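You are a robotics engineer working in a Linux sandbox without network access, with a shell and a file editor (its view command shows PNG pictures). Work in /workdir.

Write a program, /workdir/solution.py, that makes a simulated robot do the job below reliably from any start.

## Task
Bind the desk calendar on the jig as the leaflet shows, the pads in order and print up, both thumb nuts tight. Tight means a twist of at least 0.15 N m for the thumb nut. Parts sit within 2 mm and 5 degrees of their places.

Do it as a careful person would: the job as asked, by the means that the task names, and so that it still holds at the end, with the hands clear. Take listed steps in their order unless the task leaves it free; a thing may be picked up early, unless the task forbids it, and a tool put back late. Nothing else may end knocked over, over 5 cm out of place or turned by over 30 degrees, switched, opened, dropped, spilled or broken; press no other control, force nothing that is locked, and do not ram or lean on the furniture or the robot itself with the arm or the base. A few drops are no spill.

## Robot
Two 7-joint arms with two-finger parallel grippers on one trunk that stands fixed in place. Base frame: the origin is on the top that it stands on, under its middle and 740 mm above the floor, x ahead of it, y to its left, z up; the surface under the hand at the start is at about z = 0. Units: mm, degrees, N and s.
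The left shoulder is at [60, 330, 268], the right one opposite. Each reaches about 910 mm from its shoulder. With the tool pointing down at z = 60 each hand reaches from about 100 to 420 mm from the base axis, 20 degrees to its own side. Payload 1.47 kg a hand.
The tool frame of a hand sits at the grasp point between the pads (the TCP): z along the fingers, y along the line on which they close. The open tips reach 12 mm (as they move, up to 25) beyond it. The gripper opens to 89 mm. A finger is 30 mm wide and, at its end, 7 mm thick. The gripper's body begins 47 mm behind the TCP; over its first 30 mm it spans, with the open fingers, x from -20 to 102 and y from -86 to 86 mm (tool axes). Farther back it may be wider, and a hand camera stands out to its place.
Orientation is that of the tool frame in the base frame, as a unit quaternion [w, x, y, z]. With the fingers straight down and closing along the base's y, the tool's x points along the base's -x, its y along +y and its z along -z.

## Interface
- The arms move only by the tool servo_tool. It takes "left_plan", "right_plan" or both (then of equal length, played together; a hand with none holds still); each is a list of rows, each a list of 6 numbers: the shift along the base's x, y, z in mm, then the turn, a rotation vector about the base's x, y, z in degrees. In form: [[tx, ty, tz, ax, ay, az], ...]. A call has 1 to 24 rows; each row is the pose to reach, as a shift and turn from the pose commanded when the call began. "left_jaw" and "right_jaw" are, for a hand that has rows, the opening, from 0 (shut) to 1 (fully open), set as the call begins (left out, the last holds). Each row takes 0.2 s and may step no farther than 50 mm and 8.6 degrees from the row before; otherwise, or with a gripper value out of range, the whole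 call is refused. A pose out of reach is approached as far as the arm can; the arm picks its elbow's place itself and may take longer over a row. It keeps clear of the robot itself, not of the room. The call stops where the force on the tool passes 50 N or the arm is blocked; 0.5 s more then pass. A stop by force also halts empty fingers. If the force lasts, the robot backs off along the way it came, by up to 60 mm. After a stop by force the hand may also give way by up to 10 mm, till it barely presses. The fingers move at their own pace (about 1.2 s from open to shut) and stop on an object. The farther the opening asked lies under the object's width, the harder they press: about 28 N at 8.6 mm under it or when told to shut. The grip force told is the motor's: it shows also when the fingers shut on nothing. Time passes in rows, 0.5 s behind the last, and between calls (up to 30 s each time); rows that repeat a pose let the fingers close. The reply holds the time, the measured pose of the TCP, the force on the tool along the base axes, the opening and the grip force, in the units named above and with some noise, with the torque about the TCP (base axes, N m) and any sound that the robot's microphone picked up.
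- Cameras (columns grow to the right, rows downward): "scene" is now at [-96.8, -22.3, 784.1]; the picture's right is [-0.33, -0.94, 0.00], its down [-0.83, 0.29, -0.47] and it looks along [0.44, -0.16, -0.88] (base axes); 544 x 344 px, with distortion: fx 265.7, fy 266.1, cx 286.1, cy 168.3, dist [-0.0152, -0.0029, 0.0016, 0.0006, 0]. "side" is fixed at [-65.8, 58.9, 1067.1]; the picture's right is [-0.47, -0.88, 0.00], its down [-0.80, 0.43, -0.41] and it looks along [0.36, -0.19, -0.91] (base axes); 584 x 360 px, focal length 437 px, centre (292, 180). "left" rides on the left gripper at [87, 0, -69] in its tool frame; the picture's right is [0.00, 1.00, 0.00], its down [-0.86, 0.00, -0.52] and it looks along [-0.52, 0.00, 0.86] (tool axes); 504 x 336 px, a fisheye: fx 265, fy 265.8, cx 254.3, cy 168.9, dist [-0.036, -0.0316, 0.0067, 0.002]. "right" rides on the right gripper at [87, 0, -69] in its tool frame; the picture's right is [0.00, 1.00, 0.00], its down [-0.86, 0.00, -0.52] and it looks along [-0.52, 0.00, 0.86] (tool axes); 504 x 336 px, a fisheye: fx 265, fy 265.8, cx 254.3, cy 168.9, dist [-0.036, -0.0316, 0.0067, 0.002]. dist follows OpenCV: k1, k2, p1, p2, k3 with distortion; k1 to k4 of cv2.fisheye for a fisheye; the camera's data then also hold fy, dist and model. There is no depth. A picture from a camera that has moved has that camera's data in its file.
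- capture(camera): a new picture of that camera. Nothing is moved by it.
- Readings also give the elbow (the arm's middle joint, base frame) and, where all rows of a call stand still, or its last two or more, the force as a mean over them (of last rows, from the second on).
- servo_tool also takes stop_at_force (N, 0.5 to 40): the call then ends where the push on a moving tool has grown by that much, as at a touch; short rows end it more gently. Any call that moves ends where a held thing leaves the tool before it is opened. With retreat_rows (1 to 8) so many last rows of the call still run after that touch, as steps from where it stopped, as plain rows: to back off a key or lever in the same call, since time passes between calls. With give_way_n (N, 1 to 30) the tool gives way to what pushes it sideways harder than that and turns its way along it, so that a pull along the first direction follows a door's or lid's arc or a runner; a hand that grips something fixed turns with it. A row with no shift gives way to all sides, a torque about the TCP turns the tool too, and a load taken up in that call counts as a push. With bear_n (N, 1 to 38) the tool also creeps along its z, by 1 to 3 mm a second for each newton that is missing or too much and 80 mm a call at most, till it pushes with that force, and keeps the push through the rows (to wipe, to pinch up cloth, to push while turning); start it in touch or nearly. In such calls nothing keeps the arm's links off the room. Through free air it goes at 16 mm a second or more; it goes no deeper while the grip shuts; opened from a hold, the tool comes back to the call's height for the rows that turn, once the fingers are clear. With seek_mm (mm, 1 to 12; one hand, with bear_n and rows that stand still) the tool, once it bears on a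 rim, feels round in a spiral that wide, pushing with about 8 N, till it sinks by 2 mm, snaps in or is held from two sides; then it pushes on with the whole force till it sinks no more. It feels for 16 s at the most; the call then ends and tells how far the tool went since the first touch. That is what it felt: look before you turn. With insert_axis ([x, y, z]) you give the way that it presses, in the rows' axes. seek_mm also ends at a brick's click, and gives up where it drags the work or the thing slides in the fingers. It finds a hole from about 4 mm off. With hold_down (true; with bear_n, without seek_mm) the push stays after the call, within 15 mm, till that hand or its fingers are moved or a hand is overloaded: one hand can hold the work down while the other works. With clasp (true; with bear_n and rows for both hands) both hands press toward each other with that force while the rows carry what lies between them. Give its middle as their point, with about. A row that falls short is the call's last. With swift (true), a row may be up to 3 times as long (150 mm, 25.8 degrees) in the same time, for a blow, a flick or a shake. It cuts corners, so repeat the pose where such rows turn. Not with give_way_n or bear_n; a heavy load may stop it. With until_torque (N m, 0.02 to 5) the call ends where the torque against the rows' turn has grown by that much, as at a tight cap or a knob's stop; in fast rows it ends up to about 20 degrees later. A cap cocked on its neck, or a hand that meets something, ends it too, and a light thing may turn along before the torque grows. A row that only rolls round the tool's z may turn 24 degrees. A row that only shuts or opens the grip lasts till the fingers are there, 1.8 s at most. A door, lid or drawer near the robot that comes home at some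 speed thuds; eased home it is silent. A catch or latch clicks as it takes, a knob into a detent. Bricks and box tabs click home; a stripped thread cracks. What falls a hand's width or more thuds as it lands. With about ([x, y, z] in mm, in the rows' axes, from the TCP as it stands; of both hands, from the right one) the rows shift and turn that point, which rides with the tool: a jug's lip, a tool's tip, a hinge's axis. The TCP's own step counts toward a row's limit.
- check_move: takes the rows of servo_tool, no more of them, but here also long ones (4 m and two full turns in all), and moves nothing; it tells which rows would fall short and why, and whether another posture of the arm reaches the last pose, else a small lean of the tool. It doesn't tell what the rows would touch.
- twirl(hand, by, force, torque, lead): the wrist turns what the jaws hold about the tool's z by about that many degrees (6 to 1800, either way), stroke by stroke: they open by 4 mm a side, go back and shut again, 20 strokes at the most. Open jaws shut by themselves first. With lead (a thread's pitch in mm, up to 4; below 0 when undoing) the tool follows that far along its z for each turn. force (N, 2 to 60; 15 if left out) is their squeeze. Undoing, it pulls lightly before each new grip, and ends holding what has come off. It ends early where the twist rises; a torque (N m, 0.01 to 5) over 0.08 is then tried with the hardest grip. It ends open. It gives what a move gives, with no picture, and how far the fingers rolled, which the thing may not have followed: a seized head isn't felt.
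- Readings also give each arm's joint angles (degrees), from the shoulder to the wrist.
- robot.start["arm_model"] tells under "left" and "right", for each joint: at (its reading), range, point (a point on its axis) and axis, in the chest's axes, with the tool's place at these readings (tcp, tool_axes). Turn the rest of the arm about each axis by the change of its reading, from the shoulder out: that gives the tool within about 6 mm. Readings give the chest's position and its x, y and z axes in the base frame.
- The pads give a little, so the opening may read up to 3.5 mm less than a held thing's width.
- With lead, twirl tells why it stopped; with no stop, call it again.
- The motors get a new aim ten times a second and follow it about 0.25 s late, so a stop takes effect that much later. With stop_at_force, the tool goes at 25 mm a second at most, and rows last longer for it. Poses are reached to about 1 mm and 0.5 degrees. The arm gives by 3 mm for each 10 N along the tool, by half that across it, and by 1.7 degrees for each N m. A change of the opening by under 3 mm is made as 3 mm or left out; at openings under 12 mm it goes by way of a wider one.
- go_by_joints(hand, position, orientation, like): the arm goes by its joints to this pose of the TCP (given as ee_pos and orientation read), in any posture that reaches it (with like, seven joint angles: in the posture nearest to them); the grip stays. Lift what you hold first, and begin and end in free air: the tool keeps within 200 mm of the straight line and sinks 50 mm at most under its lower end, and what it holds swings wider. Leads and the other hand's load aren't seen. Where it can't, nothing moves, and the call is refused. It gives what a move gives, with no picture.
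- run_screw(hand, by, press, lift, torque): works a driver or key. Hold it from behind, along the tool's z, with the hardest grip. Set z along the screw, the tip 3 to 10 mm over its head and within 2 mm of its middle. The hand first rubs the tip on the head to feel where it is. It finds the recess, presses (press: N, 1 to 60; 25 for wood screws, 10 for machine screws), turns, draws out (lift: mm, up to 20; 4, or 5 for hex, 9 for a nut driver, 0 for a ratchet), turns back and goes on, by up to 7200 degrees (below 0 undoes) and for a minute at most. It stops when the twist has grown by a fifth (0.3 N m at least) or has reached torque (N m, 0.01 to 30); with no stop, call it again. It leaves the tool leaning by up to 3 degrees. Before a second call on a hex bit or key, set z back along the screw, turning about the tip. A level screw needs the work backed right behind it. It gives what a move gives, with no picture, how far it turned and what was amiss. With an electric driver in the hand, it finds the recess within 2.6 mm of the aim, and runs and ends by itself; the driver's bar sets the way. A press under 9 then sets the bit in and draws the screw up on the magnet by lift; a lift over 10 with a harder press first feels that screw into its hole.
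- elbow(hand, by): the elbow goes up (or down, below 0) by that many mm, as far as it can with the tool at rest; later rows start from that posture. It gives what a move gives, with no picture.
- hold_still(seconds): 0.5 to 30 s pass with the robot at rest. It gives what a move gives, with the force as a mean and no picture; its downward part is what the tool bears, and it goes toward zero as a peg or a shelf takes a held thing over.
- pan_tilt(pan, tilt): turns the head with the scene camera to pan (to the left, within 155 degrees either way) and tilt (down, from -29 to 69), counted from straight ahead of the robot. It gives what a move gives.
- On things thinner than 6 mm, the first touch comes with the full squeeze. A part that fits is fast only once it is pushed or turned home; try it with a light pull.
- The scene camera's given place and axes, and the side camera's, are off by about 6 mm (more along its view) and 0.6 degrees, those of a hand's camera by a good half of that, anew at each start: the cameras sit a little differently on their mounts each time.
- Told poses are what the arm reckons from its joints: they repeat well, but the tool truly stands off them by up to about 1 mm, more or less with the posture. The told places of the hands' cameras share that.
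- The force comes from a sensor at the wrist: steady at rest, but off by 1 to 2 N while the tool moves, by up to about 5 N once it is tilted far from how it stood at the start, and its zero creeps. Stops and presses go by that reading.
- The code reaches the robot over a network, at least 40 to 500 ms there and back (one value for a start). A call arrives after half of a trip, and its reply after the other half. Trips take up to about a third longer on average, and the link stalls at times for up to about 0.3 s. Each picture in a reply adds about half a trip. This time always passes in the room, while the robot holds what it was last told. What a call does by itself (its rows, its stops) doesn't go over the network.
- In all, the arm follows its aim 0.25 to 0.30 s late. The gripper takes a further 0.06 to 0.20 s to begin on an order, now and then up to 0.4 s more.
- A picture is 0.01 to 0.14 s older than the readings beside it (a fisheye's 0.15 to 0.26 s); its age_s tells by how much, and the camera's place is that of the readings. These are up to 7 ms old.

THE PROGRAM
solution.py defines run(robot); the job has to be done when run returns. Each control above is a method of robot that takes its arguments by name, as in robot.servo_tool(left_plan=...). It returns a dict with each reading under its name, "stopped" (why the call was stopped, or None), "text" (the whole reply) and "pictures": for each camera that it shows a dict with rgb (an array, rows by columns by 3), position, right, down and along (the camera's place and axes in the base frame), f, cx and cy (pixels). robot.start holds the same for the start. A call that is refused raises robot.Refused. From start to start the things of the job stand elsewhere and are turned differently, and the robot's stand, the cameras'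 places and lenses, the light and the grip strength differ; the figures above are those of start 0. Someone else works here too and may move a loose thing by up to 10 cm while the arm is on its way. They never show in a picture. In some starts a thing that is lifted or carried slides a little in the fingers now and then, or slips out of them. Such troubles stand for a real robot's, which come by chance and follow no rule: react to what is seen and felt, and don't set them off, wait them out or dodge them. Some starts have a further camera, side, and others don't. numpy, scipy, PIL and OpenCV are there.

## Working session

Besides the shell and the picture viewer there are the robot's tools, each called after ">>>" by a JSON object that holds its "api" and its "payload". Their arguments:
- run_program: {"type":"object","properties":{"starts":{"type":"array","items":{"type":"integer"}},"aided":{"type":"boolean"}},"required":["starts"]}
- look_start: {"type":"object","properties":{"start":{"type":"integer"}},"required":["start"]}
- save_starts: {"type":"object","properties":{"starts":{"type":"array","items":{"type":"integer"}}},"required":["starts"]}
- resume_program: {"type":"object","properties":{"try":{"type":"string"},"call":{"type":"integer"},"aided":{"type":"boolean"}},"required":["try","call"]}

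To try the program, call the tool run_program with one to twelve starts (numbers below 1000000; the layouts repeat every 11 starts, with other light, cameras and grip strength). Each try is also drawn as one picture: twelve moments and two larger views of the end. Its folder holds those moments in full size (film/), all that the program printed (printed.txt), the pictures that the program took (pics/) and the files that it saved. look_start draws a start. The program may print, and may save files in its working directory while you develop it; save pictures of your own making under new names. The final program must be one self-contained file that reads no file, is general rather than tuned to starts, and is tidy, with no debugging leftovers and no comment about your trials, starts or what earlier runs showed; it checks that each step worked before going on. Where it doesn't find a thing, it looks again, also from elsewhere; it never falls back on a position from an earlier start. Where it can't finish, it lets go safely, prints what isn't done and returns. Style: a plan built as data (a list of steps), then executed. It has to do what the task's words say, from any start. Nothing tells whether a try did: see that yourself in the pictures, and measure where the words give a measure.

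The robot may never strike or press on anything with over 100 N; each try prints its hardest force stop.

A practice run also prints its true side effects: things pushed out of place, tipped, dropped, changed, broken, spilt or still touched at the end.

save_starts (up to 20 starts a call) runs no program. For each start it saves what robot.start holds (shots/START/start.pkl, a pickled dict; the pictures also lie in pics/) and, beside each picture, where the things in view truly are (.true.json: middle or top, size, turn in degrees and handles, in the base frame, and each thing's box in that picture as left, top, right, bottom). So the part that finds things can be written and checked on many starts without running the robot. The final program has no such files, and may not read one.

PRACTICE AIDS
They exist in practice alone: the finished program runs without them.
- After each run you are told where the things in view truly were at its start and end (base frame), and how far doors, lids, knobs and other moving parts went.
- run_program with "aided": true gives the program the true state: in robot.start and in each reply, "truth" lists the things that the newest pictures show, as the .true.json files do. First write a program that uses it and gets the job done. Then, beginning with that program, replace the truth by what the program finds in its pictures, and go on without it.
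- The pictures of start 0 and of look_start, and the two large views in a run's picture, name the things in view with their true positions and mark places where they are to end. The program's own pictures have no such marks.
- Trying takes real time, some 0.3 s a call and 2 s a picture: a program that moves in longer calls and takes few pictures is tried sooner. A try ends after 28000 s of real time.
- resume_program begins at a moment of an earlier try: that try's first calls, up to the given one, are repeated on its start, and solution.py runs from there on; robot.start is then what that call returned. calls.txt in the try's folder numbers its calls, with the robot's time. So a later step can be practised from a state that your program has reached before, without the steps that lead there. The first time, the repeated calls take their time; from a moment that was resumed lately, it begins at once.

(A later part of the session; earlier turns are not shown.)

```bash
cd /workdir && cat src/2_arm.py src/3_view.py
```

```text
# ---------------------------------------------------------------- the robot's shape

# Balls round the upright arm: link, then forward, outward and up from the shoulder, and radius.
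ARM_BALLS = np.array([
    (0, 0, 0, -250, 60), (0, 0, 0, -195, 50), (0, 0, 0, -140, 50),
    (1, 0, 0, -70, 50), (1, 0, -10, 0, 52),
    (2, 0, -72, 0, 50), (2, 0, -62, 60, 46), (2, 0, -35, 120, 46), (2, 0, 0, 175, 48),
    (3, 0, 0, 235, 48), (3, 45, 0, 290, 50), (3, 52, 45, 293, 48),
    (4, 52, 78, 293, 46), (4, 15, 90, 330, 32), (4, -25, 76, 368, 46), (4, -25, 38, 368, 46),
    (4, -25, 0, 368, 48), (4, -25, 0, 420, 46), (4, -25, 0, 470, 46),
    (5, -25, 8, 505, 42), (5, -25, 52, 545, 30), (5, -25, 76, 590, 26), (5, -25, 58, 635, 44),
    (6, -25, 0, 635, 46), (6, -101, 0, 600, 43), (6, -101, 0, 645, 43), (6, -101, 0, 700, 43),
], float)
# Balls round the gripper's body and its camera, in the tool frame.
PALM_BALLS = np.array([
    (0, 0, -140, 40), (0, 18, -110, 36), (0, -18, -110, 36), (0, 0, -67, 20), (0, 25, -67, 20),
    (0, -25, -67, 20), (-34, 0, -98, 26), (85, 0, -68, 24), (66, 0, -100, 16), (48, 0, -125, 16),
], float)
# Balls round one finger: across it, outward from its pad, back from its tip, and radius.
FINGER_BALLS = np.array(
    [(x, r, back, r) for x in (-12, -4, 4, 12) for back, r in ((3, 3.5), (10, 4), (18, 4.5), (26, 5))]
    + [(x, out, back, r) for x in (-8, 8) for out, back, r in ((9, 36, 9), (13, 47, 11), (28, 61, 14))],
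    float)
# Balls round the mast between the arms, and round the neck and the head that it bears.
MAST_BALLS = np.array([(30, 0, 10, 42)] + [(0, 0, z, 42) for z in range(0, 330, 40)], float)
HEAD_BALLS = np.array([(-60, 0, z, 60) for z in range(360, 900, 70)], float)


def tip_depth(opening):
    """How far the fingertips reach beyond the TCP; they close along an arc."""
    return float(np.sqrt(55.5 ** 2 - ((opening - 17) / 2) ** 2) - 30.4)


def gripper_balls(opening):
    x, out, back, radius = FINGER_BALLS.T
    fingers = [np.c_[x, side * (opening / 2 + out), tip_depth(opening) - back, radius] for side in (1, -1)]
    return np.vstack([PALM_BALLS] + fingers)


class Arm:
    """One arm's kinematics, from the model that the robot tells."""

    def __init__(self, side, start):
        model = start["arm_model"][side]
        self.outward = 1.0 if side == "left" else -1.0
        self.limits = np.array(model["range"], float)
        self.points = np.array(model["point"], float) + start["chest position"]
        self.axes = unit(np.array(model["axis"], float))
        self.tool = shift(*np.add(model["tcp"], start["chest position"]))
        self.tool[:3, :3] = Rotation.from_matrix(np.array(model["tool_axes"]).T).as_matrix()
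        upright = self.links(-np.array(model["at"], float))[0]
        self.points, self.axes = self.joint_lines(upright)
        self.tool = upright[7] @ self.tool
        self.shoulder = self.points[0]

    def links(self, postures):
        """For each posture, how the base and the seven links have moved from upright."""
        angles = np.radians(np.atleast_2d(postures))[:, :, None, None]
        cross = np.cross(np.eye(3), self.axes[:, None])
        joints = np.tile(np.eye(4), (len(angles), 7, 1, 1))
        joints[..., :3, :3] += np.sin(angles) * cross + (1 - np.cos(angles)) * (cross @ cross)
        joints[..., :3, 3] = self.points - np.einsum("njab,jb->nja", joints[..., :3, :3], self.points)
        links = np.tile(np.eye(4), (len(angles), 8, 1, 1))
        for j in range(7):
            links[:, j + 1] = links[:, j] @ joints[:, j]
        return links

    def joint_lines(self, links):
        rotations = links[:7, :3, :3]
        points = np.einsum("jab,jb->ja", rotations, self.points) + links[:7, :3, 3]
        return points, np.einsum("jab,jb->ja", rotations, self.axes)

    def tool_at(self, posture):
        return self.links(posture)[0, 7] @ self.tool

    def solve(self, goal, swivel=0.0):
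        """The elbow-up posture that reaches goal with the third joint at swivel, or None."""
        reach = goal[:3, 3] - self.shoulder
        bearing = -self.outward * np.degrees(np.arctan2(reach[1], reach[0]))
        bend = np.interp(np.hypot(*reach[:2]), (200, 450, 650, 750), (175, 130, 75, 45))
        lean = 0.6 * (145 - bend)
        posture = np.array([bearing - swivel, lean * np.cos(np.radians(swivel)), swivel, bend, 0,
                            180 - lean - bend, 0])
        seen = self.tool_at(posture)
        roll = np.degrees(np.arctan2(goal[:3, 0] @ seen[:3, 1], goal[:3, 0] @ seen[:3, 0]))
        posture[6] = -self.outward * roll
        posture = self.follow(posture, goal, (0, 1, 3, 4, 5, 6))
        if posture is not None:
            posture[6] = wrapped(posture[6])
        return posture

    def follow(self, posture, goal, joints=range(7)):
        """Where the least motion of these joints takes the arm to reach goal, or None."""
        posture, joints = np.array(posture, float), list(joints)
        for _ in range(30):
            links = self.links(posture)[0]
            tool = links[7] @ self.tool
            error = difference(tool, goal)
            if np.abs(error).max() < 0.02:
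                return posture
            points, axes = self.joint_lines(links)
            jacobian = np.c_[np.cross(axes, tool[:3, 3] - points) / 300, axes].T[:, joints]
            error[:3] = np.degrees(error[:3] / 300)
            step = jacobian.T @ np.linalg.solve(jacobian @ jacobian.T + 1e-4 * np.eye(6), error)
            posture[joints] += step * min(1.0, 20 / np.abs(step).max())
        return None

    def through(self, posture, poses):
        """The postures that rows through these poses lead to, or None if one is out of reach."""
        postures = []
        for pose in poses:
            posture = self.follow(posture, pose)
            if posture is None:
                return None
            postures.append(posture)
        return postures

    def comfort(self, posture):
        """Degrees left to the nearest joint limit, to a straight elbow or to a straight wrist."""
        room = np.minimum(posture - self.limits[:, 0], self.limits[:, 1] - posture)
        room[3] = min(3 * room[3], posture[3] - 35)
        room[5] = min(room[5], posture[5] - 5)
        room[6] -= 8
        return float(room.min())

    def balls(self, postures, opening, load=None):
        """Centres (posture, ball, xyz) and radii: the arm's, then the gripper's, then its load's."""
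        links = self.links(postures)
        own = links[:, ARM_BALLS[:, 0].astype(int)]
        upright = self.shoulder + ARM_BALLS[:, 1:4] * (1, self.outward, 1)
        arm = np.einsum("nkab,kb->nka", own[..., :3, :3], upright) + own[..., :3, 3]
        rest = gripper_balls(opening) if load is None else np.vstack([gripper_balls(opening), load])
        tools = links[:, 7] @ self.tool
        hand = np.einsum("nab,kb->nka", tools[:, :3, :3], rest[:, :3]) + tools[:, None, :3, 3]
        return np.concatenate([arm, hand], axis=1), np.r_[ARM_BALLS[:, 4], rest[:, 3]]


def box(pose, x, y, z):
    """A box that spans these ranges in the frame of pose."""
    spans = np.array([x, y, z], float)
    return inverse(pose @ shift(*spans.mean(axis=1))), (spans[:, 1] - spans[:, 0]) / 2


def gap_to_boxes(centres, radii, boxes):
    into, half = (np.array(column)[:, None] for column in zip(*boxes))
    outside = np.abs(centres @ into[..., :3, :3].swapaxes(-1, -2) + into[..., None, :3, 3]) - half[:, None]
    distance = np.linalg.norm(np.maximum(outside, 0), axis=-1) + np.minimum(outside.max(axis=-1), 0)
    return (distance - radii).min()


def gap_between(centres, radii, other_centres, other_radii):
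    distance = np.linalg.norm(centres[..., :, None, :] - other_centres[..., None, :, :], axis=-1)
    return (distance - radii[:, None] - other_radii).min()


def room_boxes(jig):
    """The walls and the shelves round the desk that the jig is bolted to."""
    wide, high = (-2000, 2000), (-100, 2000)
    return [
        box(jig, wide, (645, 900), high),
        box(jig, wide, (-800, -505), high),
        box(jig, (405, 700), wide, high),
        box(jig, (235, 700), wide, (530, 2000)),
        box(jig @ shift(235, 0, 530) @ turn(y=35), (0, 400), wide, (0, 100)),
    ]


def leaflet_box(leaflet):
    return box(leaflet @ turn(y=LEAFLET_LEAN), (0, 130), (-LEAFLET_WIDTH / 2, LEAFLET_WIDTH / 2), (0, LEAFLET_HEIGHT))


# ---------------------------------------------------------------- pictures

class View:
    """One picture with its camera. mount corrects the camera's told place, in its own axes."""

    def __init__(self, picture, robot_balls, leaflet=None, mount=(0.0,) * 6):
        axes = np.array([picture["right"], picture["down"], picture["along"]]).T
        self.told = shift(*picture["position"])
        self.told[:3, :3] = Rotation.from_matrix(axes).as_matrix()
        self.camera = self.told @ small_motion(mount)
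        self.focal = np.array([picture["f"], picture.get("fy", picture["f"])])
        self.centre = np.array([picture["cx"], picture["cy"]])
        self.fisheye = picture.get("model") == "fisheye"
        self.lens = np.array(picture.get("dist", np.zeros(5)), float)
        height, width = picture["rgb"].shape[:2]
        pixels = np.stack(np.meshgrid(np.arange(1.5, width, 4), np.arange(1.5, height, 4)), axis=-1)
        rays = self.rays(pixels)
        free = self.free_of(rays, *robot_balls)
        if leaflet is not None:
            free &= self.beside(rays, leaflet)
        if self.fisheye:
            free &= np.linalg.norm(pixels - self.centre, axis=-1) < 0.98 * self.focal[0]
        self.free = cv2.resize(np.float32(free), (width, height), interpolation=cv2.INTER_NEAREST)
        tone = np.log(np.float32(picture["rgb"]) + 6)
        colour = np.dstack([tone[..., 0] - tone[..., 1], tone[..., 2] - tone[..., 1], tone[..., 1]])
        coarse = cv2.resize(colour, free.shape[::-1], interpolation=cv2.INTER_AREA)
        self.colour = colour - np.float32(wood_among(coarse[free & (rays[..., 2] < -0.5)]))
        self.balanced = np.exp(self.colour[..., 2:] + np.insert(self.colour[..., :2], 1, 0, axis=-1))
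        self.brass = self.balanced @ np.float32([0.5, 0.5, -1])

    def free_of(self, rays, centres, radii):
        """Which rays pass all these balls."""
        offsets = centres - self.camera[:3, 3]
        distances = np.linalg.norm(offsets, axis=1)
        ahead = distances > radii + 10
        grazing = np.sqrt(1 - (radii[ahead] / distances[ahead]) ** 2)
        hit = (rays @ unit(offsets[ahead]).T > grazing).any(axis=-1)
        return cv2.dilate(np.uint8(hit), np.ones((3, 3))) == 0

    def beside(self, rays, leaflet):
        """Which rays miss the leaflet, whose drawings look like the parts."""
        into = inverse(leaflet @ turn(y=LEAFLET_LEAN))
        eye, rays = carry(into, self.camera[:3, 3]), rays @ into[:3, :3].T
        depth = -eye[0] / np.where(rays[..., 0] == 0, 1e-9, rays[..., 0])
        across, up = eye[1] + depth * rays[..., 1], eye[2] + depth * rays[..., 2]
        return (depth < 0) | (np.abs(across) > LEAFLET_WIDTH / 2) | (up < 10) | (up > LEAFLET_HEIGHT)

    def project(self, points, camera=None):
        seen = carry(inverse(self.camera if camera is None else camera), points)
        x, y, z = seen[..., 0], seen[..., 1], seen[..., 2]
        if self.fisheye:
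            radius = np.hypot(x, y) + 1e-9
            angle = np.minimum(np.arctan2(radius, z), 1.3)
            scale = angle * np.polyval([*self.lens[::-1], 1], angle ** 2) / radius
            x, y = x * scale, y * scale
        else:
            k1, k2, p1, p2, k3 = self.lens
            x, y = x / np.maximum(z, 1), y / np.maximum(z, 1)
            r2 = np.minimum(x * x + y * y, 4)
            scale = np.polyval([k3, k2, k1, 1], r2)
            x, y = (x * scale + 2 * p1 * x * y + p2 * (r2 + 2 * x * x),
                    y * scale + 2 * p2 * x * y + p1 * (r2 + 2 * y * y))
        return np.stack([x, y], axis=-1) * self.focal + self.centre

    def rays(self, pixels):
        plain = ((np.asarray(pixels, float) - self.centre) / self.focal).reshape(-1, 1, 2)
        undistort = cv2.fisheye.undistortPoints if self.fisheye else cv2.undistortPoints
        straight = undistort(plain, np.eye(3), self.lens).reshape(np.shape(pixels))
        return unit(np.insert(straight, 2, 1.0, axis=-1)) @ self.camera[:3, :3].T

    def on_level(self, pixels, z):
        """The points at height z that these pixels show."""
        rays, eye = self.rays(pixels), self.camera[:3, 3]
        return eye + rays * (z - eye[2]) / np.minimum(rays[..., 2:], -0.02)

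    def grain(self, point):
        """How many mm a pixel spans at this point."""
        return np.linalg.norm(point - self.camera[:3, 3]) / self.focal[0]

    def shows(self, points):
        """The share of these points that lie in the picture, with no part of the robot before them."""
        return float(np.mean(sample(self.free, self.project(np.atleast_2d(points))) > 0.5))

    def likeness(self, name):
        """For each pixel, from 0 to 1, how much it has this thing's colour. Walnut has the desk's
        hue, but in any shade it is darker and bluer."""
        offset = (self.colour - np.float32(COLOURS[name])) / np.float32(COLOUR_SPREAD)
        if name == "header bar":
            return np.exp(-0.1 * offset[..., 0] ** 4) * np.clip(self.colour @ np.float32([0, 1.6, -0.8]), 0, 1)
        return np.exp(-0.5 * (offset ** 2).sum(axis=-1))


def small_motion(step):
    return shift(*step[:3]) @ turn(*step[3:])


def sample(image, pixels, order=cv2.INTER_LINEAR):
    """The image's values at these pixels; zero outside it."""
    places = np.float32(pixels).reshape(len(pixels), -1, 2)
    return cv2.remap(image, places, None, order).reshape(pixels.shape[:-1] + image.shape[2:])


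def wood_among(colours):
    """The colour of the desk's wood: the commonest one near that of wood in white light."""
    wood = np.array([*WOOD, 5.0])
    for width in (0.16, 0.1, 0.07, 0.05):
        near = colours[np.linalg.norm(colours[:, :2] - wood[:2], axis=1) < width]
        if len(near) > 50:
            wood = np.median(near, axis=0)
    return wood
```

```bash
cd /workdir && cat src/4_find.py
```

```text
# ---------------------------------------------------------------- finding things in a picture

def rectangle(width, length, z, x=0.0, y=0.0):
    return np.array([(x + a * width / 2, y + b * length / 2, z) for a, b in ((-1, -1), (1, -1), (1, 1), (-1, 1))])


def ring(radius, z, x=0.0, y=0.0):
    angles = np.radians(np.arange(0, 360, 10))
    return np.c_[x + radius * np.cos(angles), y + radius * np.sin(angles), np.full(len(angles), z)]


def shape_of(name):
    """The convex bodies whose outline shows this thing, and the openings in its top."""
    if name == "jig":
        return [rectangle(*JIG_SIZE)], [rectangle(POCKET_SIDE, POCKET_SIDE, JIG_SIZE[2], POCKET_X, y)
                                        for y in (-HOLE_Y, HOLE_Y)]
    if name == "binding post":
        head = [rectangle(POST_HEAD, POST_HEAD, z) for z in (0, POST_HEAD_HEIGHT)]
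        shaft = [ring(POST_RADIUS, POST_HEAD_HEIGHT), ring(POST_RADIUS, POST_LENGTH - 9),
                 ring(POST_RADIUS - 1, POST_LENGTH)]
        return [np.vstack(head), np.vstack(shaft)], []
    if name == "thumb nut":
        collar = [ring(COLLAR_RADIUS, z) for z in (0, COLLAR_HEIGHT)]
        return [np.vstack(collar), np.vstack([ring(NUT_RADIUS, z) for z in (COLLAR_HEIGHT, NUT_HEIGHT)])], []
    sheet = SHEETS[name]
    body = np.vstack([rectangle(*sheet.size[:2], z) for z in (sheet.size[2], 0)])
    return [body], [ring(HOLE_RADIUS, sheet.size[2], sheet.hole_x, y) for y in (-HOLE_Y, HOLE_Y)]


SHAPES = {name: shape_of(name) for name in ["jig", "binding post", "thumb nut", *SHEETS]}


def resting(name, tilt):
    """The pose of a part that is tilted so about its y and touches the level z = 0."""
    return shift(z=-carry(turn(y=tilt), np.vstack(SHAPES[name][0]))[:, 2].min()) @ turn(y=tilt)


def outline(view, name, pose, top_only=False):
    """Points on the thing's visible edges in its own frame, with their outward directions in the
    picture, and whether each lies on an opening."""
    def flat(points):
        seen = carry(inverse(view.camera) @ pose, points)
        return seen[:, :2] / np.maximum(seen[:, 2:], 1)

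    bodies, openings = SHAPES[name]
    bodies = [bodies[0][:4]] if top_only else bodies
    hulls = [body[cv2.convexHull(np.float32(flat(body)), returnPoints=False)[:, 0]] for body in bodies + openings]
    found = []
    for index, hull in enumerate(hulls):
        sides = np.roll(hull, -1, axis=0) - hull
        pixels = view.project(carry(pose, np.vstack([hull, hull[:1]])))
        run = np.r_[0, np.cumsum(np.linalg.norm(np.diff(pixels, axis=0), axis=1) + 1e-6)]
        count = int(np.clip(run[-1] / 2, 12, 140))
        along = np.interp((np.arange(count) + 0.5) * run[-1] / count, run, np.arange(len(run)))
        side = along.astype(int)
        points = hull[side] + sides[side] * (along - side)[:, None]
        ahead = unit(view.project(carry(pose, points + 0.1 * unit(sides[side]))) - view.project(carry(pose, points)))
        opening = index >= len(bodies)
        keep = np.ones(count, bool)
        for other in hulls[:len(bodies)]:
            if other is not hull and not opening:
                border = np.float32(flat(other))
                keep &= [cv2.pointPolygonTest(border, tuple(point), False) < 0 for point in flat(points)]
        outward = ahead[:, ::-1] * ((-1, 1) if opening else (1, -1))
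        found.append((points[keep], outward[keep], np.full(keep.sum(), opening)))
    return [np.concatenate(column) for column in zip(*found)]


def edges_near(view, image, pixels, outward, reach):
    """The edge within reach of each pixel: how far outward it lies, and how strong it is. In an
    image of one channel, only a fall counts as an edge."""
    steps = np.arange(-reach - 1, reach + 1.01, 0.25)
    line = pixels[:, None] + steps[:, None] * outward[:, None]
    across = (outward[:, ::-1] * (1, -1))[:, None]
    profile = sum(sample(image, line + k * across, cv2.INTER_CUBIC) for k in (-1, 0, 1)) / 3
    fall = profile[:, :-6] - profile[:, 6:]
    strength = fall if image.ndim == 2 else np.linalg.norm(fall, axis=2)
    steps = steps[3:-3]
    peak = np.clip((strength * np.exp(-0.5 * (steps / reach) ** 2)).argmax(axis=1), 1, len(steps) - 2)
    before, at, after = (strength[np.arange(len(pixels)), peak + k] for k in (-1, 0, 1))
    offset = steps[peak] + 0.25 * np.clip(0.5 * (before - after) / np.minimum(before - 2 * at + after, -1e-6), -1, 1)
    return offset, np.where(np.abs(offset) < reach, at, 0)


@dataclass
class Sighting:
    """A thing's pose as fitted to a picture, and the edges that bear it out."""
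    name: str
    pose: np.ndarray
    grain: float        # mm to a pixel
    miss: float         # how many pixels the edges lie off, on average
    shown: float        # the share of its outline that the picture shows
    support: float      # the share of that where an edge lies as it should
    openings: float     # the same for the openings in its top
    points: np.ndarray
    pixels: np.ndarray
    outward: np.ndarray


def fit(view, name, pose, freedom, reach):
    """Lays the thing's outline on the picture's edges within reach mm of it. freedom tells, across,
    along and up and round these, how far from pose it may well be. A sheet's sides stand out from what
    is behind them in one light and from its top in another, so both outlines are tried."""
    return min((fit_outline(view, name, pose, freedom, reach, top_only)
                for top_only in ((True, False) if name in SHEETS else (False,))), key=lambda seen: seen.miss)


def fit_outline(view, name, pose, freedom, reach, top_only):
    freedom = np.array(freedom, float)
    rough, fine = (view.brass, view.brass) if name in BRASS else (view.likeness(name), view.balanced)
    frame, values = level(*pose[:3, 3], yaw_of(pose)), np.zeros(6)
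    own = inverse(frame) @ pose

    def moved(values):
        return frame @ small_motion(values * freedom) @ own

    widest = max(3.0, reach / view.grain(pose[:3, 3]))
    for span in (*np.geomspace(widest, 2.0, 2 + int(np.log2(widest))), 1.5):
        now = moved(values)
        points, outward, opening = outline(view, name, now, top_only)
        pixels = view.project(carry(now, points))
        shown = sample(view.free, pixels) > 0.5
        offset, strength = edges_near(view, rough if span > 3.5 else fine, pixels, outward, span)
        used = shown & (strength > EDGE)
        pixels += offset[:, None] * outward

        def misses(values):
            return ((view.project(carry(moved(values), points)) - pixels) * outward).sum(axis=1)

        scale = max(0.3, span / 4)
        for _ in range(6):
            miss = misses(values)
            slope = np.array([misses(values + 1e-3 * step) - miss for step in np.eye(6)]).T / 1e-3
            weighted = slope.T * used / (scale ** 2 + miss ** 2) / 4
            values -= np.linalg.solve(weighted @ slope + np.eye(6), weighted @ miss + values)
    miss = np.where(used, np.abs(misses(values)), 1.5)
    good, pose = shown & (miss < 0.9), moved(values)
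    support, openings = (good[part].sum() / max(shown[part].sum(), 1) for part in (~opening, opening))
    return Sighting(name, pose, view.grain(pose[:3, 3]), (miss[shown].sum() + 1) / (shown.sum() + 1),
                    shown[~opening].mean(), support, openings, points[good], pixels[good], outward[good])


def best_places(view, name, z, inside, around, region, cell, yaws, count=3):
    """The level poses in region (x, y, reach) where the top view at height z shows this thing's
    colour inside a shape, another one around it and an edge between them; the best come first."""
    x, y, reach = region
    local = np.arange(-260, 261, cell)
    radius = max(np.hypot(*np.meshgrid(local, local))[around(*np.meshgrid(local, local))]) // cell + 1
    local = np.arange(-radius, radius + 1) * cell
    steps = np.arange(-(reach // cell) - radius, reach // cell + radius + 1) * cell
    pixels = view.project(np.stack(np.meshgrid(x + steps, y + steps, z, indexing="ij"), axis=-1)[:, :, 0])
    free = sample(view.free, pixels)
    like = (sample(view.likeness(name), pixels) - 0.5) * free
    rim = cv2.morphologyEx(sample(view.balanced, pixels), cv2.MORPH_GRADIENT, np.ones((3, 3))).max(axis=2)
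    rim = np.minimum(rim / 0.2, 1) * free
    scores = []
    for yaw in np.radians(yaws):
        u = local[:, None] * np.cos(yaw) + local * np.sin(yaw)
        v = local * np.cos(yaw) - local[:, None] * np.sin(yaw)
        within, outside = np.float32(inside(u, v)), np.float32(around(u, v) & ~inside(u, v))
        border = cv2.dilate(within, np.ones((3, 3))) * outside
        core = cv2.erode(within, np.ones((5, 5)))
        score = cv2.filter2D(like, -1, within / within.sum() - outside / outside.sum())
        score += 0.3 * cv2.filter2D(rim, -1, border / border.sum() - 0.5 * core / core.sum())
        scores.append(score[int(radius):-int(radius), int(radius):-int(radius)])
    scores, steps, places = np.array(scores), steps[int(radius):-int(radius)], []
    for _ in range(count):
        k, i, j = np.unravel_index(scores.argmax(), scores.shape)
        places.append((scores[k, i, j], level(x + steps[i], y + steps[j], z, yaws[k])))
        scores[:, np.hypot(steps[:, None] - steps[i], steps - steps[j]) < 30] = -1
    return places


def coloured_as(view, seen):
    """The name of the colour that the top of this flat thing is most like."""
    top = SHAPES[seen.name][0][0]
    grid = np.stack(np.meshgrid(np.linspace(-0.7, 0.7, 7), np.linspace(-0.9, 0.9, 21), 1), axis=-1).reshape(-1, 3)
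    pixels = view.project(carry(seen.pose, grid * top.max(axis=0)))
    colours = sample(view.colour, pixels)[sample(view.free, pixels) > 0.5]
    if len(colours) < 20:
        return None
    colour = np.median(colours, axis=0)
    return min(COLOURS, key=lambda name: np.linalg.norm((colour - COLOURS[name]) / COLOUR_SPREAD))


def find_flat(view, name, z, region, cell=2.5):
    """A sighting of the jig or of a sheet that lies in region with its underside near z, or None."""
    width, length, height = JIG_SIZE if name == "jig" else SHEETS[name].size
    places = best_places(view, name, z + height,
                         lambda u, v: (np.abs(u) <= width / 2) & (np.abs(v) <= length / 2),
                         lambda u, v: (np.abs(u) <= width / 2 + 10) & (np.abs(v) <= length / 2 + 10),
                         region, cell, np.arange(-90, 90, 4))
    freedom = (10, 10, 5, 0, 0, 10)
    sightings = [fit(view, name, place @ level(0, 0, -height, way), freedom, 2 * cell)
                 for score, place in places if score > 0.15 for way in (0, 180)]
    support, openings, grain = {"jig": (0.6, -1, 9), "header bar": (0.7, 0.65, 1.45)}.get(name, (0.8, 0.7, 1.45))
    sightings = [seen for seen in sightings if seen.shown > 0.5 and seen.support > support
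                 and seen.openings > openings and seen.grain < grain and coloured_as(view, seen) == name]
    return max(sightings, key=lambda seen: seen.support + seen.openings, default=None)


def rested(view, seen):
    """The sighting of a sheet, set down on the desk or on the rails if it lies about that high."""
    for floor in (0.0, RAIL_HEIGHT):
        if abs(seen.pose[2, 3] - floor) < 7:
            top = carry(seen.pose, [(0, 0, SHEETS[seen.name].size[2])])
            place = view.on_level(view.project(top), top[0, 2] - seen.pose[2, 3] + floor)[0]
            return fit(view, seen.name, level(*place[:2], floor, yaw_of(seen.pose)), (5, 5, 0.3, 0, 0, 3), 2.0)
    return seen


def find_leaflet(view, jig):
    """The pose of the middle of the leaflet's lower edge, or None."""
    half = LEAFLET_WIDTH / 2
    (score, pose), = best_places(
        view, "leaflet", 8.0, lambda u, v: (u >= 0) & (u <= 36) & (np.abs(v) <= half),
        lambda u, v: (u >= -12) & (u <= 36) & (np.abs(v) <= half + 30),
        (jig[0, 3] + 200, jig[1, 3] + 80, 240), 4.0, np.arange(-20, 21, 2), 1)
    return pose @ shift(z=-8) if score > 0.35 else None


def rests_of(name, upright):
    """The ways in which a brass part may stand or lie on a level top."""
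    if upright:
        return [turn(z=yaw) for yaw in ((0,) if name == "thumb nut" else range(0, 90, 15))]
    slope = np.degrees(np.arctan2(POST_HEAD / 2 - POST_RADIUS, POST_LENGTH - 9 - POST_HEAD_HEIGHT))
    lying = shift(z=NUT_RADIUS) @ turn(y=90) if name == "thumb nut" else shift(z=POST_HEAD / 2) @ turn(y=90 + slope)
    return [turn(z=yaw) @ lying for yaw in range(0, 360, 10)]


def silhouette(view, name, pose, corner, size):
    """The pixels that the thing covers in a window of the picture."""
    mask = np.zeros(size[::-1], np.uint8)
    for body in SHAPES[name][0]:
        if name not in BRASS:
            rim = np.linspace(body, body[:, None], 10).reshape(-1, 3)
            body = np.vstack([rim, rim * (1, 1, 0)])
        hull = cv2.convexHull(np.int32(np.round(8 * (view.project(carry(pose, body)) - corner))))
        cv2.fillConvexPoly(mask, hull, 1, shift=3)
    return mask


def without(view, things):
    """The view with these things, each a name and a pose, counted as hiding what is behind them."""
    rest = copy.copy(view)
    for name, pose in things:
        mask = silhouette(view, name, pose, np.zeros(2), view.free.shape[::-1])
        rest.free = rest.free * (1 - cv2.dilate(mask, np.ones((9, 9))))
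    return rest


def brass_blobs(view):
    """Each patch of brass in the picture, as the corner of a window and the mask within it."""
    blue = cv2.GaussianBlur(view.colour[..., 1], (0, 0), 0.7)
    near = cv2.dilate(np.uint8(blue < -0.4), np.ones((7, 7))) > 0
    mask = near & ((blue < -0.28) & (view.brass > 0.06) | (view.brass > 0.16)) & (view.free > 0.5)
    mask = cv2.morphologyEx(np.uint8(mask), cv2.MORPH_CLOSE, np.ones((3, 3)))
    for contour in cv2.findContours(mask, cv2.RETR_EXTERNAL, cv2.CHAIN_APPROX_NONE)[0]:
        x, y, width, height = cv2.boundingRect(contour)
        margin = max(width, height)
        corner = np.array([x - margin, y - margin])
        blob, hull = np.zeros((2, height + 2 * margin, width + 2 * margin), np.uint8)
        cv2.drawContours(blob, [contour - corner], 0, 1, cv2.FILLED)
        cv2.fillConvexPoly(hull, cv2.convexHull(contour - corner), 1)
        if blob.sum() >= 25:
            window = np.stack(np.meshgrid(*map(np.arange, blob.shape[::-1])), axis=-1) + corner
            glint = sample(view.colour[..., 2], window) > 0.3
            yield corner, blob | hull & glint


def middle_of(mask):
    return np.argwhere(mask).mean(axis=0)[::-1]


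def middle_of_brass(name):
    return 0, 0, 0.45 * POST_LENGTH if name == "binding post" else 0.7 * NUT_HEIGHT


def laid_on(view, name, rest, floor, corner, blob):
    """The pose in which the part, resting so, covers the blob, and how well it does."""
    middle = middle_of_brass(name)
    height = floor + carry(rest, middle)[2]
    pose = shift(*view.on_level([corner + middle_of(blob)], height)[0] - carry(rest, middle)) @ rest
    for _ in range(2):
        mask = silhouette(view, name, pose, corner, blob.shape[::-1])
        if mask.any():
            now, then = view.on_level([corner + middle_of(mask), corner + middle_of(blob)], height)
            pose = shift(*then - now) @ pose
    mask = silhouette(view, name, pose, corner, blob.shape[::-1])
    return (mask & blob).sum() / (mask | blob).sum(), name, pose


def find_brass(view, floor=0.0):
    """Sightings of the posts and nuts that rest on a top at this height, and the places of brass
    that could not be made out."""
    found, doubts = [], []
    for corner, blob in brass_blobs(view):
        place = view.on_level([corner + middle_of(blob)], floor + 10)[0]
        grain = view.grain(place)
        if grain > 2.2 or not 100 < blob.sum() * grain ** 2 < 2000:
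            continue
        for upright, least, coarsest in ((True, 0.7, 1.6), (False, 0.8, 0.9)):
            if grain > coarsest:
                continue
            matches = [laid_on(view, name, rest, floor, corner, blob)
                       for name in BRASS for rest in rests_of(name, upright)]
            matches = sorted(matches, key=lambda match: -match[0])[:4]
            sightings = [fit(view, name, pose, level_freedom(name, pose), 2.0)
                         for overlap, name, pose in matches if overlap > max(0.5, matches[0][0] - 0.15)]
            seen = min(sightings, key=lambda seen: seen.miss, default=None)
            if seen and seen.support > least and seen.shown > 0.9:
                found.append(seen)
                break
        else:
            doubts.append(place)
    return found, doubts


def level_freedom(name, pose):
    """How a part that rests on a level top can be off, in its own frame."""
    if name in SHEETS:
        return 5, 5, 0.5, 0.5, 0.5, 3
    if tilt_of(pose) > 45:
        return 0.5, 5, 5, 10, 0, 0
    return 5, 5, 0.5, 0, 0, 0 if name == "thumb nut" else 15
```

```bash
cd /workdir && cat src/5_hand.py src/6_space.py
```

```text
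# ---------------------------------------------------------------- the hands

class Hand:
    """One arm with its gripper and its camera."""

    def __init__(self, robot, side, reading):
        self.robot, self.side, self.reading = robot, side, reading
        self.arm = Arm(side, reading)
        self.mount = np.zeros(6)
        self.jig = None     # where the jig stands as this hand reckons
        self.part = None    # what it holds
        self.grip = None    # the tool's pose in the frame of that part

    def read(self, name):
        return np.array(self.reading[f"{self.side}_{name}"], float)

    @property
    def pose(self):
        pose = shift(*self.read("ee_pos"))
        pose[:3, :3] = Rotation.from_quat(np.roll(self.read("orientation"), -1)).as_matrix()
        return pose

    @property
    def posture(self):
        return self.read("joint angles")

    @property
    def opening(self):
        return float(self.read("opening"))

    def call(self, control, **arguments):
        """Calls one of the robot's controls, and tells why it was stopped, or None."""
        try:
            reply = getattr(self.robot, control)(**arguments)
        except self.robot.Refused as refusal:
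            raise Refusal(f"the robot refused {control}: {refusal}") from None
        self.reading.update(reply)
        if self.slipped:
            raise Trouble(f"the {self.part.name} slipped out of the fingers")
        return reply.get("stopped")

    @property
    def slipped(self):
        """Whether the fingers have closed past the part that they held."""
        return self.part is not None and self.opening < width_in(self.part.name, self.grip) - 4.5

    def photograph(self):
        """A new picture. Its place is reckoned from the TCP, so that what it shows and what the
        fingers do share one frame."""
        self.call("capture", camera=self.side)
        picture = self.reading["pictures"][self.side]
        axes = np.array([picture["right"], picture["down"], picture["along"]]).T
        return dict(picture, position=self.read("ee_pos") - axes @ TCP_IN_CAMERA)

    def play(self, rows, opening=None, **stops):
        if opening is not None:
            stops[f"{self.side}_jaw"] = float(np.clip(opening / FULL_OPENING, 0, 1))
        return self.call("servo_tool", **{f"{self.side}_plan": np.round(rows, 3).tolist()}, **stops)

    def slide(self, goal, row=30.0, opening=None, **stops):
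        """Goes straight toward goal in rows of this length, and tells what stopped it, or None."""
        while True:
            step = difference(self.pose, goal)
            count = int(max(np.linalg.norm(step[:3]) / row, np.linalg.norm(step[3:]) / 7)) + 1
            shares = np.arange(1, min(count, 23) + 1) / count
            stopped = self.play(np.outer(np.r_[shares, shares[-1]], step), opening, **stops)
            if stopped or count <= 23:
                return stopped
            if np.abs(difference(self.pose, goal)).sum() > np.abs(step).sum() - 2:
                return "the arm gets no farther"

    def move(self, goal, row=30.0, opening=None, **stops):
        """Goes straight to goal, through what should be free air."""
        stopped = self.slide(goal, row, opening, **stops)
        if stopped or np.abs(difference(self.pose, goal)).max() > 4:
            raise Trouble(f"the {self.side} hand did not get through ({stopped or 'out of reach'})")

    def trace(self, poses):
        """Goes through these poses, which lie a row apart, in what should be free air."""
        for first in range(0, len(poses), 22):
            rows = [difference(self.pose, pose) for pose in poses[first:first + 22]]
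            stopped = self.play(rows + rows[-1:])
            if stopped or np.abs(difference(self.pose, poses[first:first + 22][-1])).max() > 4:
                raise Trouble(f"the {self.side} hand did not get through ({stopped or 'out of reach'})")

    def settle(self, goal, row=10.0):
        """Goes to a goal nearby as exactly as the joints, which stick a little, allow."""
        for _ in range(3):
            self.move(goal, row)
            error = difference(self.pose, goal)
            if np.hypot(*error[:2]) < 0.5 and np.abs(error[2:]).max() < 1:
                return

    def lower(self, depth, row=1.5, force=3.0):
        """Goes down by depth or till something is touched, and tells whether that happened."""
        return self.slide(shift(z=-depth) @ self.pose, row, stop_at_force=force) is not None

    def ease_down(self, goal, enough, force):
        """Lowers the tool toward goal till it is under the height enough, and tells whether it got
        there. Where it is held up, it eases off and tries beside: the way that it was pushed, and
        in a widening spiral."""
        centre, deepest, tries = goal, np.inf, 0
        self.settle(at_height(goal, self.pose[2, 3]))
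        aim, free = goal, self.read("force")
        while tries < 16:
            self.slide(aim, 2.0, stop_at_force=force)
            if self.pose[2, 3] < enough:
                return True
            if self.pose[2, 3] < deepest - 2.5:
                centre, deepest, tries = aim, self.pose[2, 3], 0
            tries += 1
            push = self.read("force") - free
            centre = shift(*np.clip(0.4 * push[:2], -0.8, 0.8)) @ centre if push[2] > 2.5 else centre
            bearing, radius = 2.4 * tries, 0.5 * np.sqrt(tries)
            aim = nudged(centre, radius * np.array([np.cos(bearing), np.sin(bearing), 0, 0, 0, 0.4 * np.sin(tries)]))
            self.slide(shift(z=2 + 0.7 * max(push[2] - 1, 0)) @ self.pose)
            for _ in range(2):
                self.slide(at_height(aim, self.pose[2, 3]))
        return False

    def rise(self, height, row=25.0):
        """Goes straight up till the TCP is at least this high."""
        if self.pose[2, 3] < height - 5:
            self.move(at_height(self.pose, height), row)

    def jaws(self, opening):
        self.play(np.zeros((4 + int(abs(opening - self.opening) / 12), 6)), opening)

    def go(self, posture):
        """Goes to this posture by the joints. Where the robot finds no way to it, the arm goes so
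        till it is some degrees short of it, and the tool goes straight on from there."""
        way = posture - self.posture
        for short in (0, 20, 40):
            stop = posture - way * min(1.0, short / np.abs(way).max())
            pose = self.arm.tool_at(stop)
            orientation = np.roll(Rotation.from_matrix(pose[:3, :3]).as_quat(), 1)
            try:
                stopped = self.call("go_by_joints", hand=self.side, position=pose[:3, 3].tolist(),
                                    orientation=orientation.tolist(), like=np.round(stop, 2).tolist())
            except Refusal:
                continue
            if stopped:
                raise Trouble(f"the {self.side} arm was stopped on its way ({stopped})")
            if short:
                self.move(self.arm.tool_at(posture))
            return
        raise Trouble(f"the robot finds no way for its {self.side} arm")

    def load(self):
        """Balls round the held part, in the tool frame."""
        if self.part is None:
            return None
        corners = np.vstack(SHAPES[self.part.name][0])
        low, high = np.r_[corners.min(axis=0)[:2], 0], corners.max(axis=0)
        spans = [np.linspace(a, b, int((b - a) / 22) + 2) for a, b in zip(low, high)]
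        centres = carry(inverse(self.grip), list(itertools.product(*spans)))
        return np.c_[centres, np.full(len(centres), 5.0)]


@dataclass(eq=False)
class Part:
    name: str
    pose: np.ndarray
    grain: float = 0.0      # of the picture that told this pose
    step: tuple = None      # the step of the plan that has bound it, if any

    def update(self, seen):
        """Takes the sighting's pose; of poses that look alike, the one nearest to its own."""
        spin = yaw_of(inverse(seen.pose) @ self.pose)
        self.pose = seen.pose @ turn(z=spin - wrapped(spin, SYMMETRY.get(self.name, 360.0)))
        self.grain = seen.grain

    def boxes(self):
        bodies = SHAPES[self.name][0]
        return [box(self.pose, *zip(body.min(axis=0) * (1, 1, 0), body.max(axis=0))) for body in bodies]


def rack_boxes(card):
    """The piece of pad board, with its two rails, that a card lies on."""
    foot = level(card[0, 3], card[1, 3], 0, yaw_of(card))
    rails = [box(foot, (-47, 47), (y - 6, y + 6), (0, RAIL_HEIGHT)) for y in (-50, 50)]
    return rails + [box(foot, (-47, 47), (-93, 93), (0, 7))]


# ---------------------------------------------------------------- moving about the desk

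class Desk:
    """The robot at its desk: what stands where, and how the arms get about in it."""

    def __init__(self, robot):
        self.robot = robot
        reading = dict(robot.start)
        self.hands = [Hand(robot, side, reading) for side in ("left", "right")]
        self.jig = None
        self.leaflet = None
        self.parts = []
        self.racks = {}
        self.parking = {}

    def other(self, hand):
        return self.hands[hand is self.hands[0]]

    def loose(self, *names):
        held = [hand.part for hand in self.hands]
        return [part for part in self.parts if part.name in names and not part.step and part not in held]

    def missing(self):
        """The names of the parts that are not on record as often as the plan needs them."""
        needed, known = [name for name, _ in PLAN], [part.name for part in self.parts]
        return [name for name in dict.fromkeys(needed) if known.count(name) < needed.count(name)]

    def stack(self):
        """The height of what is bound so far."""
        return JIG_SIZE[2] + sum(SHEETS[part.name].size[2] for part in self.parts if part.step and part.name in SHEETS)

    def low_boxes(self, skip=None):
        """Boxes round all that lies on the desk but the part skip, and round the desk itself."""
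        return [box(np.eye(4), (-2000, 2000), (-2000, 2000), (-99, -9)), *itertools.chain(*self.racks.values()),
                box(self.jig, (-26, 26), (-85, 85), (0, 30)), box(self.jig, (-10, 10), (-101, 101), (0, 7)),
                *(part_box for part in self.parts if part is not skip for part_box in part.boxes())]

    def ease(self, hand, postures, opening, low, idle=None, load=None):
        """How freely the arm holds these postures: 1 with room to spare, under 0 when it does not.
        idle is the other arm's posture, if not its present one."""
        other = self.other(hand)
        centres, radii = hand.arm.balls(postures, opening, load)
        beyond, sizes = other.arm.balls(other.posture if idle is None else idle, FULL_OPENING)
        robot = np.vstack([np.c_[beyond[0], sizes], MAST_BALLS, HEAD_BALLS])
        link = np.r_[ARM_BALLS[:, 0], np.full(len(radii) - len(ARM_BALLS), 7)]
        shoulder, arm, wrist, tool, forearm = (
            (centres[:, links], radii[links])
            for links in (link <= 2, link >= 2, link >= 5, link == 7, (link == 5) | (link == 6)))
        return min(
            1.0,
            gap_to_boxes(*arm, room_boxes(self.jig)) / 40,
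            gap_to_boxes(*arm, [leaflet_box(self.leaflet)]) / 25,
            gap_between(*arm, robot[:, :3], robot[:, 3]) / 35,
            gap_between(*wrist, *shoulder) / 35,
            gap_to_boxes(*forearm, low) / 30,
            ((centres[..., 2] - radii)[:, (link >= 3) & (radii > 15)].min() - 10) / 7,
            gap_to_boxes(*tool, low) / 7,
            min(hand.arm.comfort(posture) for posture in np.atleast_2d(postures)) / 20)

    def reach(self, hand, poses, opening, low, idle=None, beat=0.0):
        """The ease and the first posture of the best way through these poses, if it beats beat."""
        best = (beat, None)
        gripper = gripper_balls(opening)
        centres = np.array([carry(pose, gripper[:, :3]) for pose in poses])
        most = min(1.0, gap_to_boxes(centres, gripper[:, 3], [*low, leaflet_box(self.leaflet)]) / 7)
        for swivel in (0, -20, 20, -40, 40, -60):
            strain = abs(swivel) / 400
            first = hand.arm.solve(poses[0], swivel) if most - strain > best[0] else None
            if first is None and swivel == 0:
                break
            postures = None if first is None else hand.arm.through(first, poses)
            if postures is not None:
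                ease = self.ease(hand, postures, opening, low, idle) - strain
                best = (ease, first) if ease > best[0] else best
        return best

    def way_ease(self, hand, start, goal):
        """The ease of the way from one posture to another, as go_by_joints takes it."""
        postures = np.linspace(start, goal, int(np.abs(goal - start).max() / 5) + 3)
        track = (hand.arm.links(postures)[:, 7] @ hand.arm.tool)[:, :3, 3]
        stray = np.linalg.norm(track - np.linspace(track[0], track[-1], len(track)), axis=1).max()
        if stray > 170 or track[:, 2].min() < max(min(track[0, 2], track[-1, 2]), TRAVEL_HEIGHT) - 30:
            return -1.0
        return self.ease(hand, postures[1:], hand.opening, self.low_boxes(hand.part), load=hand.load())

    def route(self, hand, start, goal):
        """The postures that lead from start to goal: by way of another one where the direct way is tight."""
        here, there = (self.way_ease(hand, end, end) for end in (start, goal))
        least, ease, route = min(here, LEAST_EASE), self.way_ease(hand, start, goal), [goal]
        chance = np.random.default_rng(0)
        for wanted in np.linspace(max(least, 0.8 * min(here, there)), least, 1000 if there >= least else 0):
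            if ease >= wanted:
                return route
            shares = chance.uniform(0.25, 0.75) + chance.uniform(-0.3, 0.3, 7) * (0.3, 1, 0.3, 1, 1, 1, 1)
            via = start + shares * (goal - start) + chance.normal(size=7) * (12, 12, 8, 25, 0, 0, 20)
            via[4:6] = 0, 180 - via[3] - via[1] * np.cos(np.radians(via[2]))
            first = self.way_ease(hand, start, via)
            both = min(first, self.way_ease(hand, via, goal)) if first > ease else -1
            if both > ease:
                ease, route = both, [via, goal]
        raise Trouble(f"the {hand.side} arm has no free way")

    def travel(self, hand, goal):
        """Takes the arm to this posture, high over all that is on the desk."""
        hand.rise(TRAVEL_HEIGHT)
        if np.abs(goal - hand.posture).max() > 2:
            for posture in self.route(hand, hand.posture, goal):
                hand.go(posture)
            hand.call("hold_still", seconds=0.5)

    def low_track(self, hand, goal):
        """Tool poses, a row apart, that take the hand's load toward this posture just clear of
        what is on the desk: what slips out then does not fall far."""
        start = hand.arm.follow(hand.posture, above(hand.pose))
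        if start is None:
            raise Trouble(f"the {hand.side} arm cannot lift its load")
        track, route = [hand.pose], self.route(hand, start, goal)
        for begin, end in zip([start, *route], route):
            for tool in hand.arm.links(np.linspace(begin, end, 300))[:, 7] @ hand.arm.tool:
                step = difference(track[-1], tool)
                if np.hypot(*step[:2]) > 22 or np.linalg.norm(step[3:]) > 6:
                    track.append(tool)
        track.append(hand.arm.tool_at(goal))
        balls = np.vstack([gripper_balls(hand.opening), hand.load()])
        things = self.low_boxes(hand.part) + [box(np.eye(4), (-2000, 2000), (-2000, 2000), (-99, RAIL_HEIGHT))]
        heights = [next((z for z in np.arange(40, TRAVEL_HEIGHT, 5) if gap_to_boxes(
            carry(at_height(tool, z), balls[:, :3])[None], balls[:, 3], things) > 10), TRAVEL_HEIGHT) for tool in track]
        rows = np.arange(len(track))
        ramps = np.array(heights) - 15 * np.maximum(np.abs(rows - rows[:, None]) - 1, 0)
        return [at_height(tool, z) for tool, z in zip(track, ramps.max(axis=1))]

    def haul(self, hand, goal, ahead):
        """Carries the hand's load to under this posture, by the low way if that leaves the arm
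        fit for the poses ahead, else by the high one."""
        track, low = self.low_track(hand, goal), self.low_boxes(hand.part)
        planned, postures = hand.arm.through(goal, ahead), hand.arm.through(hand.posture, track + ahead)
        wanted = min(0.4, 0.7 * self.ease(hand, [hand.posture, *planned], hand.opening, low))
        if postures is not None and self.ease(hand, postures, hand.opening, low) > max(wanted, LEAST_EASE) and (
                gap_to_boxes(*hand.arm.balls(postures, hand.opening, hand.load()), [leaflet_box(self.leaflet)]) > 5):
            hand.move(track[0], 15.0)
            hand.trace(track[1:])
        else:
            self.travel(hand, goal)

    def parks(self, hand):
        """Postures in which the arm may wait on its own side: two plain ones, and two with the
        shoulder turned out of the other arm's way."""
        if hand in self.parking:
            return self.parking[hand]
        found, room = [], [*room_boxes(self.jig), leaflet_box(self.leaflet)]
        for swivels in ((0, 25), (-135,)):
            roomy = []
            for bearing in (45, 30, 10, -10):
                foot = level(*hand.arm.shoulder[:2], 0, hand.arm.outward * bearing)
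                postures = (hand.arm.solve(foot @ level(330, 0, 230, 180) @ DOWN, swivel) for swivel in swivels)
                roomy += [posture for posture in postures if posture is not None and gap_to_boxes(
                    *hand.arm.balls(posture, FULL_OPENING), room) > 28][:1]
            found += roomy[:1] + roomy[1:][-1:]
        self.parking[hand] = found or [hand.posture]
        return self.parking[hand]

    def park(self, hand, posture=None):
        posture = self.parks(hand)[0] if posture is None else posture
        if np.abs(hand.posture - posture).max() > 15:
            self.travel(hand, posture)

    def make_room(self, hand, idle=None):
        """Parks the other arm; this one steps aside first if it is in the way of that."""
        try:
            self.park(self.other(hand), idle)
        except Trouble:
            self.park(hand)
            self.park(self.other(hand), idle)


def above(tool):
    """This tool pose, raised to the height for travel."""
    return at_height(tool, TRAVEL_HEIGHT)
```

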